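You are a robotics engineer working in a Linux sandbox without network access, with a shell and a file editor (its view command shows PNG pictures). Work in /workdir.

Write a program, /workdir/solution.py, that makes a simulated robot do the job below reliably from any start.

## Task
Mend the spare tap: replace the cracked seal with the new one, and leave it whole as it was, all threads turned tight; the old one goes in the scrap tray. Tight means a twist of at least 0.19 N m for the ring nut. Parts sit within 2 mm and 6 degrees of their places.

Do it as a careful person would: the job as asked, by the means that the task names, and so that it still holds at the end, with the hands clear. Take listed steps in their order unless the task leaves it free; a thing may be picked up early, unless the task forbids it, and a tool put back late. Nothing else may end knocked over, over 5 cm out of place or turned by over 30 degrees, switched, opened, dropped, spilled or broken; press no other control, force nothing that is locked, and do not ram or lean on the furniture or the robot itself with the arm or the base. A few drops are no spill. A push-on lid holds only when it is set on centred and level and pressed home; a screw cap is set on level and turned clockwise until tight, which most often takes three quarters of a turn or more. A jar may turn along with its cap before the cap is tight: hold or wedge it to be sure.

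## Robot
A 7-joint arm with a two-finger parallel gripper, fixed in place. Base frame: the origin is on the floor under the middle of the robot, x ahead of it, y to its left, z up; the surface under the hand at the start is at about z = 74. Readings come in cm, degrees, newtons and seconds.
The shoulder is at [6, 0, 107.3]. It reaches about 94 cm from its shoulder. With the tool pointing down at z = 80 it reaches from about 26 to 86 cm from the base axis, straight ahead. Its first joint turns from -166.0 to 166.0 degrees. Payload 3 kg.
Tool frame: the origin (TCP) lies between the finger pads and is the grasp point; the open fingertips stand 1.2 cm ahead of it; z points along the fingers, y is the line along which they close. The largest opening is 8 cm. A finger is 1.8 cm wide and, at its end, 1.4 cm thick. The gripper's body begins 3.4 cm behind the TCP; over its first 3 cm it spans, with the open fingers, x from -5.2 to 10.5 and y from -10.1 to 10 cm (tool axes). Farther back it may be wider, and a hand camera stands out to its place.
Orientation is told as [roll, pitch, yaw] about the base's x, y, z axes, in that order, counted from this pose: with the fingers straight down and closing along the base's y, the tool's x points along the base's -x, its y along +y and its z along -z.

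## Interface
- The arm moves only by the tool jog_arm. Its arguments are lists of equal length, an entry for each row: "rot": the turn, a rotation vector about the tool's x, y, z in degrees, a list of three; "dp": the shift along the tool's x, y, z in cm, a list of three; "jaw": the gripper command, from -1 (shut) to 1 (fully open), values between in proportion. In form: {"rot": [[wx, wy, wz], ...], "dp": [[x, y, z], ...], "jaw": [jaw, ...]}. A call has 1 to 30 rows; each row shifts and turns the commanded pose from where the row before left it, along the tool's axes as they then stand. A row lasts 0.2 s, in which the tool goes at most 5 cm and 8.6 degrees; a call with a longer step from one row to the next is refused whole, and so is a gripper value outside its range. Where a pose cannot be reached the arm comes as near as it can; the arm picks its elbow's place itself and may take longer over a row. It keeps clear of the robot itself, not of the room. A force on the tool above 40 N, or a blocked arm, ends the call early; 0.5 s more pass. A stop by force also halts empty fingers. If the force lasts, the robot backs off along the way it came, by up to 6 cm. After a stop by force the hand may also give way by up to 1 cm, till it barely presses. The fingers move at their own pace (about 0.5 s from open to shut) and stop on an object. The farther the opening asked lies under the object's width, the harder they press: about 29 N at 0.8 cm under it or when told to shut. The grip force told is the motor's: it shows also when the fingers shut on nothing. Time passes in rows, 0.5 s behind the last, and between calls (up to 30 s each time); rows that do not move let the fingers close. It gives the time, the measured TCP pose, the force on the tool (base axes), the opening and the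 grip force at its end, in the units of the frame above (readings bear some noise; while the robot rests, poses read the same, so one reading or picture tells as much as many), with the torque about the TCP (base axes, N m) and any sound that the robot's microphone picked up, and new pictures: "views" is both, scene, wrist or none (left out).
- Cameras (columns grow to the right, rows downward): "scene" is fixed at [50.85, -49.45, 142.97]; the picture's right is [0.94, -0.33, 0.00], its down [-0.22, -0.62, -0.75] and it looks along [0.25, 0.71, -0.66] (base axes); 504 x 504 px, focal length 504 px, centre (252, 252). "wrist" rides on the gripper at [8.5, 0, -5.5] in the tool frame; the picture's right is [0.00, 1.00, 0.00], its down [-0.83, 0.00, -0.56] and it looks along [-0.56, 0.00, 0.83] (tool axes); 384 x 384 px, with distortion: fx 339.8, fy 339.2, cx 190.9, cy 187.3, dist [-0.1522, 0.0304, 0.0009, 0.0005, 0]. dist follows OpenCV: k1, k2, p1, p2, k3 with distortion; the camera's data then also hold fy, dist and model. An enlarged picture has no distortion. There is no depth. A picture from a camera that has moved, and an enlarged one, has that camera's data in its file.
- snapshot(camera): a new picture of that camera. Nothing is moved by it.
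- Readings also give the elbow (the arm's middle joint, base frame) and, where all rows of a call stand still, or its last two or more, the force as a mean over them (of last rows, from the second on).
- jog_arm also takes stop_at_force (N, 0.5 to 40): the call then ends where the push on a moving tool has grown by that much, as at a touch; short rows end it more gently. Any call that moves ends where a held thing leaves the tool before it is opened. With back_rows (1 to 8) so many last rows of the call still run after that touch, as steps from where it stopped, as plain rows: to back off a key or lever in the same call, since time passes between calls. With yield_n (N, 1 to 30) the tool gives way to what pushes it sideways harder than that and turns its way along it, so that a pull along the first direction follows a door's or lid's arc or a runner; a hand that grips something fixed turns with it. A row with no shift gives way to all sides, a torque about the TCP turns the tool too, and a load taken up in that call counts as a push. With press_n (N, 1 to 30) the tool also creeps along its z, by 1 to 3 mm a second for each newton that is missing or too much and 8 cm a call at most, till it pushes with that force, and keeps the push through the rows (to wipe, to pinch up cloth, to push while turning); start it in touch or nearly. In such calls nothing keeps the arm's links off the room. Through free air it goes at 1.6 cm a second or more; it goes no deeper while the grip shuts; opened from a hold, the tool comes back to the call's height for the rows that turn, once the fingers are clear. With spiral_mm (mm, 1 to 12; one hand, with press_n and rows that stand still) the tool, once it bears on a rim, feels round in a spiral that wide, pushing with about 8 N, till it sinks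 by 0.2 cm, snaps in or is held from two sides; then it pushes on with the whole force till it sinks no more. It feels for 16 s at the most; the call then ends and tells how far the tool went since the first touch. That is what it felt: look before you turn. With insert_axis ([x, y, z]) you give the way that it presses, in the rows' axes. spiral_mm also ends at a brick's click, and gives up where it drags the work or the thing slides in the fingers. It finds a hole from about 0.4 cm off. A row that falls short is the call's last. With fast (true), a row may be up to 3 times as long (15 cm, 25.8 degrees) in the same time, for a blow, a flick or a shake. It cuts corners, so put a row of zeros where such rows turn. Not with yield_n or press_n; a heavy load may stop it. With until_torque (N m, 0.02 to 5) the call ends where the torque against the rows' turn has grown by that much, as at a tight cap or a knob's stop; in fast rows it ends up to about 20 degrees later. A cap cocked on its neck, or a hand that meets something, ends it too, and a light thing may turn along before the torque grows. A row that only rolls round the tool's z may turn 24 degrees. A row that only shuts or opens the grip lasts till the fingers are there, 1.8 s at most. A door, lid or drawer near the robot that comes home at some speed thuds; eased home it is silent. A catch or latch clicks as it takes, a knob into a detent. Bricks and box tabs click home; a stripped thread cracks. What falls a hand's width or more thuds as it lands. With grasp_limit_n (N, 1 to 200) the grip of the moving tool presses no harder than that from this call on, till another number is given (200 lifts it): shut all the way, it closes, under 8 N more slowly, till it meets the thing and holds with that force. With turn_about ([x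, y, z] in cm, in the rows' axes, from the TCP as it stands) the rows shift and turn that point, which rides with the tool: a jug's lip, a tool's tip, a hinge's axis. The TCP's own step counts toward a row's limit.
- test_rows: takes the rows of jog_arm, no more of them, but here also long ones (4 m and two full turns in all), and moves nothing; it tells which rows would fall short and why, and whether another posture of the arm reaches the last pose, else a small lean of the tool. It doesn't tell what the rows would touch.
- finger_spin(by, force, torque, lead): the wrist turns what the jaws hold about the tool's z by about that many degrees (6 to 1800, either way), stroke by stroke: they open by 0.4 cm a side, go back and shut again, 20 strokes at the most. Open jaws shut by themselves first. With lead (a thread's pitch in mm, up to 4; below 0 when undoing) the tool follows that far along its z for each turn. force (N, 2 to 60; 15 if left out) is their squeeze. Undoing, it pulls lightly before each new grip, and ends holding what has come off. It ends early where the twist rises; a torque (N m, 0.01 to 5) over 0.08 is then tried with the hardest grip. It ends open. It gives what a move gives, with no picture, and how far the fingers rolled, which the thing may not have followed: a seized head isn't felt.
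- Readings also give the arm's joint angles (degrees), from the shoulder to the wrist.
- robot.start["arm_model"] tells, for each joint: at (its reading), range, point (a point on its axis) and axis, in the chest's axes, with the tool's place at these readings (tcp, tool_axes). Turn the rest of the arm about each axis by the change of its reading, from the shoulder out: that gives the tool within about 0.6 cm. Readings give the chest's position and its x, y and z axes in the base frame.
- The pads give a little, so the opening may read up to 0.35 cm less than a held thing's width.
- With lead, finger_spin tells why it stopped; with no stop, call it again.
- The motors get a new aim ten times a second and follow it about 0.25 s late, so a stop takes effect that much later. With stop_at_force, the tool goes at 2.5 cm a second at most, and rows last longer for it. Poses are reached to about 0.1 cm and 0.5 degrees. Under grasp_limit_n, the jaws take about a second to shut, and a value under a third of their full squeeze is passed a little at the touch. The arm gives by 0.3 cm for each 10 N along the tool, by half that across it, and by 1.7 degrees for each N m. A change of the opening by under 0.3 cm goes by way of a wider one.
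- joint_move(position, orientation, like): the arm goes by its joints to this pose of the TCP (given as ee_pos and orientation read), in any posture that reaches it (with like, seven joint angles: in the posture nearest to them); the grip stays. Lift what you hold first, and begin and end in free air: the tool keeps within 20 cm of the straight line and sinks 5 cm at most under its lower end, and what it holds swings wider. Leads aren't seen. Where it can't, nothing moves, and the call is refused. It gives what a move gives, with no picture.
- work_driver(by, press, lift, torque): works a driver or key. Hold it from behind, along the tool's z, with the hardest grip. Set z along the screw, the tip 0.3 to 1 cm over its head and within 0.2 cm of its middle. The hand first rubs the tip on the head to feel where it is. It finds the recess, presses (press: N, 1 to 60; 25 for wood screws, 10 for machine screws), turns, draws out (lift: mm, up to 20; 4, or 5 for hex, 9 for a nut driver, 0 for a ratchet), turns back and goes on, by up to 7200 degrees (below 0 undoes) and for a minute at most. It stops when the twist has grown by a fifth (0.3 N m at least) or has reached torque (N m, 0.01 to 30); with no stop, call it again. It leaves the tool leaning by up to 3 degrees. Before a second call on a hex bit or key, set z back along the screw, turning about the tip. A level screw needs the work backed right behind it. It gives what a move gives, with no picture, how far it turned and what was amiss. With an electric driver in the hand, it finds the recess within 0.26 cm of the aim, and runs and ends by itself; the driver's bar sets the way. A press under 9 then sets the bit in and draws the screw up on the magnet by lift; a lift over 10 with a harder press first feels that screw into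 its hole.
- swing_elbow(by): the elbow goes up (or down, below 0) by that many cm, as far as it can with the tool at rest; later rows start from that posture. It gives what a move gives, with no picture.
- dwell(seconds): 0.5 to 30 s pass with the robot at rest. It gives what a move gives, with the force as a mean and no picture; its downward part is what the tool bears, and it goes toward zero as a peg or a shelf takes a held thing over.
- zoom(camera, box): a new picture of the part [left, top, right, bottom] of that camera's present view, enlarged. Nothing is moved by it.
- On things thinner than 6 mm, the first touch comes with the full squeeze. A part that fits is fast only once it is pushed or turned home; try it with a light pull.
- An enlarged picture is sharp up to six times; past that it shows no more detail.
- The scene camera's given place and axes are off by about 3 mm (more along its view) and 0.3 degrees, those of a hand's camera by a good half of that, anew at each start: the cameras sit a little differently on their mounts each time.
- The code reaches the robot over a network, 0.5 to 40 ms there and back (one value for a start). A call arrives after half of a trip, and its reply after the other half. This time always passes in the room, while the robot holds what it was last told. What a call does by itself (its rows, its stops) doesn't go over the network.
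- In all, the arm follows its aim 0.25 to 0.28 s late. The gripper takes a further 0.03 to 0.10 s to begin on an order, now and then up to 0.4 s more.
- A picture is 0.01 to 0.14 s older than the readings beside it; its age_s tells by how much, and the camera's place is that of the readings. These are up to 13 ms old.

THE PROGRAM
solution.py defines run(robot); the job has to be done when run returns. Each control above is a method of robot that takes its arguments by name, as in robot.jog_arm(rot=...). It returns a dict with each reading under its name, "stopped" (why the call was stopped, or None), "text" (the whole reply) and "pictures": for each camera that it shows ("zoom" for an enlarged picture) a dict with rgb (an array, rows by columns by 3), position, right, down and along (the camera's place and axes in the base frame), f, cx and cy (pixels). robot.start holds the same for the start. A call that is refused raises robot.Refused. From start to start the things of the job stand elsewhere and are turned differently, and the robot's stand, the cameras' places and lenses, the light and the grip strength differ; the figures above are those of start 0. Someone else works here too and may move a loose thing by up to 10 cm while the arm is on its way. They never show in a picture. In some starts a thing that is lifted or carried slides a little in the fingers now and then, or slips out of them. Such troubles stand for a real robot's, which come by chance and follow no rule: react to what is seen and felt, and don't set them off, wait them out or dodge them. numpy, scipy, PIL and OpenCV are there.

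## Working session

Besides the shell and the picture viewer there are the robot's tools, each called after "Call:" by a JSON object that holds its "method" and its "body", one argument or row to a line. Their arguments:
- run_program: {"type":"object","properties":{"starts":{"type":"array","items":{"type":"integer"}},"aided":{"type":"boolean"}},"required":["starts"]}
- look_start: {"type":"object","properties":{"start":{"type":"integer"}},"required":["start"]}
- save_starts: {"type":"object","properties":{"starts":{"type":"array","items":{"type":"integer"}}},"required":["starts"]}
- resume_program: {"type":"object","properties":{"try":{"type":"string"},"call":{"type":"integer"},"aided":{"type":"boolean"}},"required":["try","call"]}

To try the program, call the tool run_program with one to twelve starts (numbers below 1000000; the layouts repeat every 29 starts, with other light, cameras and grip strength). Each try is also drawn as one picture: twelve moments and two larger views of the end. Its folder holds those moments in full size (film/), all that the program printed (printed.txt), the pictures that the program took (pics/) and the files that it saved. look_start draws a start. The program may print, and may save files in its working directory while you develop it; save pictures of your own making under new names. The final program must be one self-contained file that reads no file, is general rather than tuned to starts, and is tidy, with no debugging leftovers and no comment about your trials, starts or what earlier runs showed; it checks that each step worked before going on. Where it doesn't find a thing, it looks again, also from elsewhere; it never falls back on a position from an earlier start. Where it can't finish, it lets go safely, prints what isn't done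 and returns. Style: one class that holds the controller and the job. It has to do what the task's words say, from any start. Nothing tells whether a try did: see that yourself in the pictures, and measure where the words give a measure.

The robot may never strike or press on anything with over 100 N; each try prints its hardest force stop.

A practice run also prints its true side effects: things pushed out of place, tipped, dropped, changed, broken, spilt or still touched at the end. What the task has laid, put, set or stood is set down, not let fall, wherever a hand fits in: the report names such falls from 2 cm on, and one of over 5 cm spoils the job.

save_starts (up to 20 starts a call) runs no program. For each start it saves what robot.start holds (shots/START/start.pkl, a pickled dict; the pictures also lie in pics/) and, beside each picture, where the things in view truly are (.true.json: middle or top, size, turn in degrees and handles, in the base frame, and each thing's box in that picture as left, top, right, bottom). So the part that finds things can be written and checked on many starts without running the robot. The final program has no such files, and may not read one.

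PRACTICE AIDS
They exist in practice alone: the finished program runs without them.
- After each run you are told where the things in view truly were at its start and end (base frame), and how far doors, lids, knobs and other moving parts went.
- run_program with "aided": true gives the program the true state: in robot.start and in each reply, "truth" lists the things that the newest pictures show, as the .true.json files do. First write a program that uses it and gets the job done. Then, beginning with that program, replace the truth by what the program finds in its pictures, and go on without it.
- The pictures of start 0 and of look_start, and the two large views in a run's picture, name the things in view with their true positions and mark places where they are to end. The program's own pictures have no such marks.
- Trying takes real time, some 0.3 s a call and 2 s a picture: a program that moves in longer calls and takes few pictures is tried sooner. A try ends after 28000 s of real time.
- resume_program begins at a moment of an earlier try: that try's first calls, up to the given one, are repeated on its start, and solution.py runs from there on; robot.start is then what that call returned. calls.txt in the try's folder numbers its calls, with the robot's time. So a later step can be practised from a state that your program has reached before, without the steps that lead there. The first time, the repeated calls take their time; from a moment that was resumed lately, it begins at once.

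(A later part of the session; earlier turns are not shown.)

```bash
cd /workdir && ls && wc -l src/* && cat build.sh rl.sh lg.sh
```

```text
base.py
build.sh
chk.py
dims.py
ed.py
kin.py
lay.py
lg.sh
m.py
mk.sh
mont.py
off.py
pics
res.sh
rl.sh
runs
shots
solution.py
src
src_v1
src_v2
src_v3
src_v4
start0
sv.py
t1.py
t10.py
t11.py
t12.py
t13.py
t14.py
t15.py
t16.py
t17.py
t18.py
t19.py
t2.py
t20.py
t21.py
t22.py
t23.py
t24.py
t3.py
t30.py
t31.py
t32.py
t33.py
t4.py
t40.py
t5.py
t6.py
t7.py
t8.py
t9.py
tap.py
tmp
vis.py
     4 src/a0.py
    27 src/a_head.py
   102 src/b_geom.py
   155 src/c_vision.py
   249 src/d_parts.py
   143 src/dev.py
  1308 src/e_class.py
  1988 total
#!/bin/bash
cd /workdir; cat src/a_head.py src/b_geom.py src/c_vision.py src/d_parts.py src/e_class.py > tap.py
if [ "$1" = dev ]; then cat tap.py src/dev.py $2 > solution.py; else cp tap.py solution.py; fi
python3 -m pyflakes tap.py 2>/dev/null; python3 -c "import ast;ast.parse(open('/workdir/solution.py').read())"
#!/bin/bash
# rl.sh run from [n] : recovery log
awk -v a=$2 '$1>=a' runs/$1/log.txt | grep -v -e ' fit o' -e '!! take_off' -e '!! put_on' -e clear_hand -e inspect_tap -e turn_nut -e parking_place -e release -e measure_hold -e ' hunt ' -e 'changed by as much' -e seen_on_tap -e give_way -e nut_is -e ' grasp ' | sed -E 's/  +/ /g; s/\[[0-9.]+s\]//' | cut -c1-175 | head -n ${3:-60}
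#!/bin/bash
# lg.sh run from to
awk -v a=$2 -v b=$3 '$1>=a && $1<=b' runs/$1/log.txt | grep -v -e turn_nut -e settle | cut -c1-${4:-190}
```

```bash
cd /workdir && sed -n 1,520p src/e_class.py
```

```text
# ---------------------------------------------------------------- the robot at work

class TapMender:
    """Drives the arm and does the job. A step that goes wrong raises RuntimeError; the hand is
    then emptied safely and the step begins again by looking where things are."""

    def __init__(self, robot):
        self.robot = robot
        model, chest = robot.start['arm_model'], np.array(robot.start['chest position'])
        self.home = np.radians(model['at'])
        self.limits = np.radians(model['range'])
        self.joint_points = np.array(model['point']) + chest
        self.joint_axes = np.array(model['axis']) / np.linalg.norm(model['axis'], axis=1, keepdims=True)
        self.home_tool = np.array(model['tcp']) + chest, Rotation.from_matrix(np.transpose(model['tool_axes'])).as_matrix()
        self.shoulder = self.joint_points[0]

        self.table = TABLE_GUESS
        self.mount = np.zeros(6)        # the hand camera's shift and turn from its given place
        self.offsets = []               # the TCP as the camera's place gives it, less the TCP as read
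        self.offset = np.zeros(3)
        self.jaw = 1.0
        self.poses = {}                 # where the things were last seen or put
        self.lost = set()               # the parts that are not where they were
        self.dressed = True             # whether the glide ring is known to lie squarely on the spout
        self.swivelled = False          # whether the spout has been swung aside on the tap
        self.held = None                # the name of the thing in the hand
        self.grip = None                # the opening that it is held at
        self.in_hand = None             # its pose in the tool frame
        self.bare = None                # map cells seen as bare table
        self.kept_free = []             # tool poses that nothing may be parked in the way of
        self.strange = None             # heights of the things that are not of this job
        self.litter = []                # places where a hunt saw something lying
        self.side = 0                   # the hand's turn for a hunt's close views; changed after a vain hunt
        self.read(robot.start)

    # ---- arm model

    def forward(self, joints):
        """The tool's pose, and a point on each joint's axis and its direction."""
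        spin, shift, points, axes = LEVEL, np.zeros(3), [], []
        turns = Rotation.from_rotvec(self.joint_axes * (joints - self.home)[:, None]).as_matrix()
        for point, axis, step in zip(self.joint_points, self.joint_axes, turns):
            points.append(spin @ point + shift)
            axes.append(spin @ axis)
            shift, spin = shift + spin @ (point - step @ point), spin @ step
        return spin @ self.home_tool[0] + shift, spin @ self.home_tool[1], np.array(points), np.array(axes)

    def solve(self, p, R, seed):
        """(strain, joints) for a tool pose, starting from the seed posture; strain is infinite if there is none."""
        joints, middle, half = np.array(seed), self.limits.mean(axis=1), np.ptp(self.limits, axis=1) / 2
        for count in range(60):
            tcp, axes, points, directions = self.forward(joints)
            error = np.r_[(p - tcp) / 30, Rotation.from_matrix(R @ axes.T).as_rotvec()]
            if count >= 25 and abs(error).max() < 1e-3:
                low_wrist = max(0, self.table + 11 - points[5, 2])
                return np.sum(((joints - middle) / half) ** 8) + 0.2 * joints[2] ** 2 + 0.2 * low_wrist, joints
            jacobian = np.r_[np.cross(directions, tcp - points).T / 30, directions.T]
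            inverse = jacobian.T @ np.linalg.inv(jacobian @ jacobian.T + 1e-3 * np.eye(6))
            ease = -0.4 * ((joints - middle) / half) ** 7
            ease[2] -= 0.15 * joints[2]
            step = inverse @ error + (count < 25) * (ease - inverse @ jacobian @ ease)
            joints = np.clip(joints + step * 0.4 / max(0.4, abs(step).max()), *self.limits.T)
        return np.inf, joints

    def posture(self, p, R):
        """The least strained posture for a tool pose."""
        wrists = ((0, -150), (0, -45), (0, 60), (-100, -40), (100, 30))
        seeds = [np.radians([self.bearing(p), 25, 0, 105, roll, 55, twist]) for roll, twist in wrists]
        return min((self.solve(p, R, seed) for seed in seeds), key=lambda found: found[0])

    def strain_along(self, path):
        """The mean strain on a path of tool poses followed without a change of posture; 10 where it cannot be."""
        strain, joints = self.posture(*path[0])
        strains = [strain]
        for p, R in path[1:]:
            if strain < np.inf:
                strain, joints = self.solve(p, R, joints)
            strains.append(strain)
        return np.mean(np.minimum(strains, 10))

    def strain_at(self, p, R):
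        """The strain of coming down to a tool pose from over the top of everything."""
        return max(self.posture(place, R)[0] for place in (p, at_height(p, self.table + 20)))

    def bearing(self, point):
        return azimuth_of(point - self.shoulder)

    # ---- motion

    def read(self, reply):
        self.reply = reply
        self.p = np.array(reply['ee_pos']) + self.offset
        self.R = turn('xyz', reply['orientation']) @ TOOL_DOWN
        self.joints = np.radians(reply['joint angles'])
        self.width = reply['width']

    def jog(self, spins, shifts, **options):
        """Runs rows, in as many calls as they need. Returns whether they all ran."""
        for first in range(0, len(spins), 30):
            rot, dp = (np.array(rows[first:first + 30], float).tolist() for rows in (spins, shifts))
            self.read(self.robot.jog_arm(rot=rot, dp=dp, jaw=[self.jaw] * len(rot), **options))
            self.check_grip()
            if self.reply['stopped']:
                return False
        return True

    def check_grip(self):
        if self.held and self.width < self.grip - 0.7:
            name, (origin, axes) = self.held, self.held_pose()
            self.held, self.poses[name] = None, (at_height(origin, self.table), turn('z', azimuth_of(axes[:, 0])))
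            self.lose(name)
            raise RuntimeError(f'the {name} left the fingers')

    def lose(self, name):
        self.lost.add(name)
        self.dressed &= name != 'spout'

    def rest(self, rows=3):
        self.jog(np.zeros((rows, 3)), np.zeros((rows, 3)))

    def line(self, p, R, step, spin=8.0, eased=True, rest=0, **options):
        """A straight move, at most step cm a row. Returns whether it ran to its end."""
        shift, rotvec = p - self.p, Rotation.from_matrix(self.R.T @ R).as_rotvec(degrees=True)
        count = max(1, int(np.ceil(max(np.linalg.norm(shift) / step, np.linalg.norm(rotvec) / spin) * (1.5 if eased else 1))))
        done = np.linspace(0, 1, count + 1)
        if eased:
            done = done * done * (3 - 2 * done)
        axes = self.R @ Rotation.from_rotvec(np.outer(done, rotvec), degrees=True).as_matrix()
        parts = np.r_[np.diff(done), np.zeros(rest)][:, None]
        shifts = np.r_[shift @ axes[:-1], np.zeros((rest, 3))]
        return self.jog(rotvec * parts, shifts * parts, **options)

    def move(self, p, R, step=4.5, **options):
        if not self.line(p, R, step, **options):
            raise RuntimeError(f"the arm was stopped on its way ({self.reply['stopped']})")

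    def settle(self, p, R, within=0.05):
        """Takes up what is left of the way to a pose; the last bit by halves, as the joints stick."""
        for _ in range(5):
            off = p - self.p
            if abs(off).max() < within and angle_between(self.R, R) < 10 * within:
                return
            self.move(p - np.clip(0.4 * off, -0.06, 0.06), R, 2.0)
        if np.linalg.norm(self.p - p) > 0.4 or angle_between(self.R, R) > 2.5:
            raise RuntimeError('the arm cannot reach its place')

    def feel(self, p, R, force, step=0.5):
        """Moves slowly and stops at a touch. Returns whether there was one."""
        return not self.line(p, R, step, eased=False, stop_at_force=force)

    def give_way(self):
        """Shifts the tool away from whatever pushes it sideways. Returns whether something did."""
        self.rest()
        for count in range(4):
            push = at_height(self.reply['mean force'], 0)
            size = np.linalg.norm(push)
            if size < 1.5:
                return count > 0
            self.move(self.p + push * (1 / STIFFNESS + 0.015 / size), self.R, rest=3)
        return True

    def rise(self, z):
        """Lifts the tool straight up. With a joint at its end a call gains only a little, so it is repeated."""
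        before = -np.inf
        while before + 0.2 < self.p[2] < z - 0.5:
            before = self.p[2]
            self.move(at_height(self.p, z), self.R, 3.0 if self.held else 4.5)
        if self.p[2] < min(z - 1, self.table + 20):
            raise RuntimeError('the arm cannot rise')

    def travel(self, p, R):
        """Takes the tool over the top of everything and straight down to a pose."""
        if np.linalg.norm((p - self.p)[:2]) > 1.5 or angle_between(self.R, R) > 10:
            top = at_height(p, max(p[2], self.table + (22.5 if self.held == 'spout' else 21.5)))
            if not (self.needs_swing(top, R) and self.swing_over(p, R)):
                self.rise(min(top[2], self.table + 22.5))
                self.move(top, R, 3.5 if self.held else 4.5)
                if not self.arrived(top, R) and not (self.held != 'spout' and self.swing_over(p, R)):
                    raise RuntimeError('the arm cannot reach its place')
        self.move(p, R, rest=2)

    def arrived(self, p, R):
        return np.linalg.norm(self.p - p) < 1.2 and angle_between(self.R, R) < 5

    def needs_swing(self, p, R):
        """Whether to go by the joints. The spout never does: its glide ring lies loose on it."""
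        if self.held in (None, 'spout'):
            return self.held is None
        return angle_between(self.R, R) > 70 or abs(self.posture(p, R)[1] - self.joints)[4] > np.radians(100)

    def swing_over(self, p, R):
        """Goes by the joints to a good posture high over p. Returns whether it could."""
        self.rise(self.table + 25)
        for height in self.table + np.array([25, 29, 33]):
            top = at_height(p, max(p[2], height))
            strain, joints = self.posture(top, R)
            if strain == np.inf:
                return False
            path = [self.forward(q)[:2] for q in np.linspace(self.joints, joints, 15)]
            if min((hand_points(8) @ axes.T + tcp)[:, 2].min() for tcp, axes in path) > self.table + DOTS_TOP + 2.5:
                break
            self.rise(height + 4)
        return self.swing(top, R, joints)

    def swing(self, p, R, joints):
        orientation = Rotation.from_matrix(R @ TOOL_DOWN).as_euler('xyz', degrees=True)
        try:
            self.read(self.robot.joint_move(position=(p - self.offset).tolist(), orientation=orientation.tolist(),
                                            like=np.degrees(joints).tolist()))
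        except self.robot.Refused:
            return False
        self.check_grip()
        if self.reply['stopped']:
            raise RuntimeError(f"the arm was stopped on its way ({self.reply['stopped']})")
        return True

    def clear_mast(self):
        """Brings the arm to the front of the robot. If the forearm is behind the robot's own mast, it is
        stood upright to get past; the postures on that way that are refused are left out."""
        front = np.radians([min(self.bearing(self.p), 60), -25, 0, 120, 0, 80, 0])
        if self.bearing(self.p) < LEFTMOST or self.swing(*self.forward(front)[:2], front):
            return
        raised = self.joints.copy()
        raised[[3, 5]] = np.radians([50, 150])
        for goal in (raised, np.radians([30, -20, 0, 30, 0, 150, 0]), front):
            for joints in np.linspace(self.joints, goal, 4)[1:]:
                self.swing(*self.forward(joints)[:2], joints)

    def open(self, opening=8.0):
        self.held, self.jaw = None, min(1.0, opening / 4 - 1)
        if abs(self.width - opening) > 0.15:
            self.rest(1)

    def squeeze(self, force):
        self.jaw = -1.0
        self.jog([(0, 0, 0)], [(0, 0, 0)], grasp_limit_n=force)

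    # ---- looking

    def view(self, picture, on_hand=True):
        """A picture with its camera, the hand camera's mount being allowed for."""
        origin = np.array(picture['position'], float)
        axes = Rotation.from_matrix(np.transpose([picture['right'], picture['down'], picture['along']])).as_matrix()
        view = dict(rgb=picture['rgb'], origin=origin, axes=axes, dist=picture.get('dist', np.zeros(5)),
                    focal=np.array([picture['f'], picture.get('fy', picture['f'])]),
                    centre=np.array([picture['cx'], picture['cy']]))
        return self.remounted(view, self.mount) if on_hand else view

    @staticmethod
    def remounted(view, mount):
        return dict(view, origin=view['origin'] + view['axes'] @ mount[:3],
                    axes=view['axes'] @ Rotation.from_rotvec(mount[3:], degrees=True).as_matrix())

    def hand_view(self, reply, kind):
        picture = reply['pictures'][kind]
        self.offsets.append(picture['position'] - self.R @ CAMERA - self.reply['ee_pos'])
        self.offset = np.median(self.offsets, axis=0)
        self.read(self.reply)
        return self.view(picture)

    def photo(self):
        return self.hand_view(self.robot.snapshot(camera='wrist'), 'wrist')

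    def close_up(self, point, radius):
        """An enlarged picture of the hand camera round a point."""
        axes = self.R @ np.transpose([(0, 1, 0), np.cross(SIGHT, (0, 1, 0)), SIGHT])
        camera = dict(self.view(self.robot.start['pictures']['wrist']), origin=self.p + self.R @ CAMERA, axes=axes)
        size = len(camera['rgb'])
        half = int(np.clip(radius * camera['focal'][0] / np.linalg.norm(point - camera['origin']), size / 12, size / 2))
        x, y = np.clip(project(camera, point), half, size - half).astype(int).tolist()
        return self.hand_view(self.robot.zoom(camera='wrist', box=[x - half, y - half, x + half, y + half]), 'zoom')

    def look_from(self, point, distance, swing=0.0):
        """Points the hand camera steeply at a point, from that far. Whatever is not known may be a
        wall, so the hand keeps from over it if it can."""
        walls, choices = distance_from(self.strange > 0), []
        for tilt, aside in product((-15, 0, 15, 30), (swing, -swing, swing / 2, -swing / 2)):
            R = hand(self.bearing(point) + aside, tilt)
            p = point - R @ (CAMERA + distance * SIGHT)
            p[2] = max(p[2], self.table + 25)
            gap = walls[cells(placed(hand_points(8), (p, R)))].min()
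            choices.append((min(gap, 6) - tilt / 15 - (aside != swing) - 2 * (abs(aside) < abs(swing)), p, R))
        choices.sort(key=lambda choice: -choice[0])
        self.travel(*next(((p, R) for _, p, R in choices if self.posture(p, R)[0] < 1), choices[0][1:]))

    # ---- the room

    def heights(self, without=()):
        """The room map: how high things stand over the table, cell by cell."""
        heights = self.strange
        for name, pose in self.poses.items():
            if name != self.held and name not in {*without, *self.lost} and not ('body' in without and self.on_tap(name)):
                for corners in corners_of(name, pose):
                    heights = fill_hull(heights, corners, corners[:, 2].max() - self.table)
        return heights

    def clearance(self, p, R, opening=8.0, without=()):
        """The sideways gap between the hand and the room, for one TCP place or for many."""
        skin, heights = hand_points(opening) @ R.T, self.heights(without)
        places = np.asarray(p)
        levels = np.floor(2 * (skin[:, 2] + places[..., 2].min() - self.table - 0.3)) / 2
        levels = np.clip(np.where(levels > 4, levels // 2 * 2, levels), 0, 40)
        gaps = [distance_from(heights > level)[cells(places[..., None, :] + skin[levels == level])].min(axis=-1)
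                for level in np.unique(levels)]
        return np.min(gaps, axis=0)

    def map_room(self, views):
        """Marks all that was never seen as bare table, and is no thing of the job, as tall."""
        bare = np.max([to_map(view, table_mask(view), self.table) for view in views], axis=0) > 0.5
        self.strange = 0 * self.strange
        known = distance_from(self.heights() > 0) < 2.0
        labels = cv2.connectedComponents((bare | known).astype(np.uint8), connectivity=4)[1]
        top = labels == labels[cells(self.poses['body'][0])]
        places = np.stack(np.meshgrid(GRID, GRID, indexing='ij'), axis=-1)
        stand = circle(30, 0)[:, 0]
        air = (fill_hull(self.strange, np.r_[places[top], stand[:, :2]], 1) > 0) \
            & (distance_from(fill_hull(self.strange, places[top], 1) > 0) > -1.5)
        unknown = cv2.morphologyEx((~top & ~air).astype(np.uint8), cv2.MORPH_OPEN, np.ones((5, 5))) > 0
        self.bare = (top | ~air) & ~unknown
        self.strange = unknown * (11 - 1.2 * distance_from(unknown))

    def roomiest(self, choices, opening, without):
        """Of some (cost, TCP, axes), the tool pose with the most room for the hand; a reachable one if there is any."""
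        merits = [min(self.clearance(p, R, opening, without), 4) - cost for cost, p, R in choices]
        best, most = choices[np.argmax(merits)][1:], -np.inf
        for index in np.argsort(merits)[::-1]:
            if merits[index] <= most:
                break
            _, p, R = choices[index]
            merit = merits[index] - 2 * self.strain_at(p, R)
            if merit > most:
                best, most = (p, R), merit
        return best

    def slanted_grips(self, centre, tilt, reach, swings=range(-165, 181, 15)):
        """Choices of a slanted hand with its TCP at reach (along the fingers' bearing, up) from centre."""
        bearing = self.bearing(centre)
        return [(abs(wrap(swing + 50)) / 100, centre + reach[0] * heading(bearing + swing) + reach[1] * UP,
                 side_hand(bearing + swing, tilt)) for swing in swings]

    def shaft_grip(self):
        """The nearly level hand that holds a seal in its seat."""
        choices = self.slanted_grips(self.seat('old seal')[0], 70, (-0.47, 0.87), range(-90, 91, 15))
        return self.roomiest(choices, 8, ('body',))

    def tray_grip(self):
        """The hand that lowers a seal, taken from its seat, into the tray."""
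        return self.roomiest(self.slanted_grips(self.poses['tray'][0], 35, (-0.3, 2.9)), 6.3, ('tray',))

    def table_grip(self, name):
        """The tool pose that takes a part where it lies."""
        origin, axes = self.poses[name]
        grasp = np.array(PARTS[name]['grasp'], float)
        if name in ('lever', 'spout'):
            return origin + axes @ grasp, axes @ (hand(180) if name == 'lever' else hand(0, -16))
        if 'seal' in name:
            choices = self.slanted_grips(origin, 45, grasp[::2])
        else:
            choices = [(abs(swing - 45) / 150, origin + grasp, hand(self.bearing(origin) + swing))
                       for swing in range(-45, 136, 15)]
        return self.roomiest(choices, self.opening(name), (name,))

    @staticmethod
    def opening(name):
        return PARTS[name]['width'] + (3.5 if name == 'spout' else 1.9)

    def roomy_place(self, options, all_round=False):
        """Of some (cost, ground plan, tool poses) for the held part, all told from a spot on the table, the
        index of the best and a bare spot for it, out of the way of the hand's work on the seals.
        With all_round, the hand should be able to come to the spot turned any way."""
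        taken = self.heights()
        openness = all_round * np.minimum(distance_from(taken > 5), 14)
        for spot in self.litter:
            taken = fill_hull(taken, spot + circle(4, 0)[:, 0], 1)
        for p, R in self.kept_free:
            skin = hand_points(8) @ R.T + p
            taken = fill_hull(taken, skin[skin[:, 2] < self.table + BOXES[self.held][-1][3] + 2], 1)
        free = distance_from((taken > 0) | ~self.bare)
        offsets = np.array([(x, y, 0) for x in range(-44, 45, 2) for y in range(-44, 45, 2)])
        spots, choices = self.poses['body'][0] + offsets, []
        reach = np.linalg.norm((spots - self.shoulder)[:, :2], axis=1)
        remote = np.linalg.norm(offsets, axis=1) / 15 + np.maximum(abs(reach - 57) - 11, 0) / 4
        for option, (cost, plan, tools) in enumerate(options):
            room = free[cells(spots[:, None] + plan)].min(axis=1)
            gap = np.min([self.clearance(spots + p, R) for p, R in tools], axis=0)
            merit = np.minimum(room, 4) + np.minimum(gap, 4) + openness[cells(spots)] - remote - cost
            for index in np.argsort(-merit)[:4]:
                strain = max(self.solve(spots[index] + p, R, self.joints)[0] for p, R in tools)
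                if room[index] > 1 and strain < np.inf:
                    choices.append((merit[index] - 2 * strain, option, spots[index]))
        if not choices:
            raise RuntimeError(f'there is no room to lay the {self.held} down')
        return max(choices, key=lambda choice: choice[0])[1:]

    def parking_place(self):
        """A pose on the table for the held part. A seal in a nearly level hand is set on its edge."""
        slant = np.degrees(np.arccos(-self.in_hand[1][2, 2]))
        attitude, swings = turn('y', 45 - slant) if slant > 50 else LEVEL, range(-60, 61, 20)
        azimuth = azimuth_of(self.held_pose()[1][:, 0])
        poses = [(depth_of(self.held, attitude) * UP, turn('z', azimuth + swing) @ attitude) for swing in swings]
        option, spot = self.roomy_place([(abs(swing) / 80, placed(footprint(self.held), pose), [self.tool_for(pose)])
                                         for swing, pose in zip(swings, poses)], self.held == 'spout' and not self.dressed)
        return spot + poses[option][0], poses[option][1]

    # ---- finding things

    def seat(self, name):
        origin, axes = self.poses['body']
        return origin + PARTS[name]['seat'] * UP, axes

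    def on_tap(self, name):
        return name not in self.lost and np.linalg.norm((self.poses[name][0] - self.poses['body'][0])[:2]) < 1.5

    def held_pose(self):
        return self.p + self.R @ self.in_hand[0], self.R @ self.in_hand[1]

    def tool_for(self, pose):
        """The tool pose that brings the held part to a pose."""
        R = pose[1] @ self.in_hand[1].T
        return pose[0] - R @ self.in_hand[0], R

    def spot(self, views):
        """The tray's likeliest pose and the tap's likeliest poses, roughly, from wide views."""
        bare = dark = red = np.zeros((len(GRID), len(GRID)))
        for view in views:
            table, colour = table_mask(view), log_colour(view, 1.0)
            if table.any():
                r, g, b = np.moveaxis(colour - np.median(colour[table], axis=0), 2, 0)
                grey = (g < -0.25) & (abs(r - g - 0.1) < 0.3) & (abs(b - g - 0.15) < 0.3)
                bare = np.maximum(bare, to_map(view, table, self.table))
                dark = np.maximum(dark, to_map(view, grey, self.table + PLATE_TOP))
                red = np.maximum(red, to_map(view, (r - g > 0.6) & (g - b < 0.25), self.table + 1.5))
        tray = best_rectangles(red * (1 - bare), bare, 13, 11, 1)[0]
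        plates = best_rectangles(dark * (1 - bare), bare, 12, 16, 4)
        plates.sort(key=lambda plate: max(0, np.linalg.norm(plate[0] - tray[0]) - 28) / 40 * (tray[2] > 0.2) - plate[2])
        poses = [(at_height(centre, self.table), turn('z', angle)) for centre, angle, _ in [tray] + plates]
        return poses[0] if tray[2] > 0.2 else None, poses[1:]

    def overview(self, bearings):
        """Pictures from high up along some bearings, and one of the fixed camera."""
        views = []
        for bearing in bearings:
            self.travel(at_height(self.shoulder + 40 * heading(min(bearing, LEFTMOST)), self.table + 50), hand(bearing))
            views.append(self.photo())
        return views + [self.view(self.robot.snapshot(camera='scene')['pictures']['scene'], on_hand=False)]

    def spot_lever(self, plates):
        """The rough pose of the lever, if it stands over one of the places that look like the tap's plate."""
        for (origin, _), swing in product(plates, (0, 50)):
            top = origin + DOTS_TOP * UP
            self.look_from(top, 24, swing)
            lever = self.lever_from_dots(self.close_up(top, 7), origin + PARTS['lever']['seat'] * UP, 5)
            if lever:
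                return lever

    def find_tap(self):
        self.poses, self.strange = {}, np.zeros((len(GRID), len(GRID)), np.float32)
        first = self.photo()
        self.clear_mast()
        for sweep in ((), (-20, 15, 50, 85)):
            plate = self.spot(self.overview(sweep) + [first, self.photo()])[1][0]
            views = self.overview(self.bearing(plate[0]) + np.array([-30, -5, 19]))
            tray, plates = self.spot(views)
            lever = tray and self.spot_lever(plates[:3])
            if lever:
                break
        else:
            raise RuntimeError('the tap and the scrap tray are not to be seen')
        self.poses = {'tray': tray, 'body': (at_height(lever[0], self.table), lever[1])}
        views.append(self.photo())
        self.calibrate()
        views.append(self.photo())
        self.poses.update({name: self.seat(name) for name in ('old seal', 'spout', 'nut', 'cover', 'lever')})
        self.track_plate(views[-1])
        self.survey = views

    def calibrate(self):
        """Finds the hand camera's mount and the height of the table from many views of the lever's dots."""
        origin, axes = self.poses['body']
        bearing, self.mount, sightings = self.bearing(origin), np.zeros(6), []
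        dots = origin + np.array([(0, -DOT_GAP / 2, DOTS_TOP), (0, DOT_GAP / 2, DOTS_TOP)]) @ axes.T
        for swing, outward, sideways, place in CALIBRATION_VIEWS:
            R = turn('z', bearing) @ turn('xy', (sideways, -outward)) @ hand(swing)
            p = dots.mean(axis=0) - R @ place
            if self.posture(p, R)[0] > 1:
                continue
            self.move(p, R, rest=4)
            view = self.close_up(dots.mean(axis=0), 2.2)
            seen = find_dots(view, dots.mean(axis=0), 2)
            if seen is not None:
                sightings.append((view, project(view, seen)))
        if len(sightings) < 5:
            raise RuntimeError("the lever's dots were seen too seldom")

        def misfit(x):
            errors = [x[6:] / (0.2, 0.2, 0.5, 0.2, 0.2, 0.2), [(np.linalg.norm(x[:3] - x[3:6]) - DOT_GAP) / 0.01]]
            for view, pixels in sightings:
                off = project(self.remounted(view, x[6:]), x[:6].reshape(2, 3)) - pixels
                errors.append(off.ravel() * np.linalg.norm(x[:3] - view['origin']) / view['focal'][0] / 0.015)
            return np.concatenate(errors)

        fit = least_squares(misfit, np.r_[dots.ravel(), self.mount], loss='soft_l1', f_scale=2)
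        if np.percentile(abs(fit.fun), 80) > 3:
            raise RuntimeError('the views of the lever do not agree')
        red, blue, self.mount = np.split(fit.x, [3, 6])
        self.table = (red[2] + blue[2]) / 2 - DOTS_TOP
        axes = turn('z', azimuth_of(blue - red) - 90)
        self.poses['body'] = at_height((red + blue) / 2 - LEVER_TOP * np.radians(LEVER_SAG) * axes[:, 0], self.table), axes

    def plan_room(self):
        """Finds the new seal, maps the room and keeps the places of the seals' moves free."""
        tap, tray = self.poses['body'][0], self.poses['tray'][0]
        views = self.survey[:3]
        for centre, swing in ((tray, 20), (tap, -30), (2 * tray - tap, 20), (None, 0)):
            pose = next(filter(None, map(self.spot_new_seal, views)), None)
            if pose:
                break
            if centre is None:
                raise RuntimeError('the new seal is not to be seen')
            self.look_from(centre, 48, swing)
```

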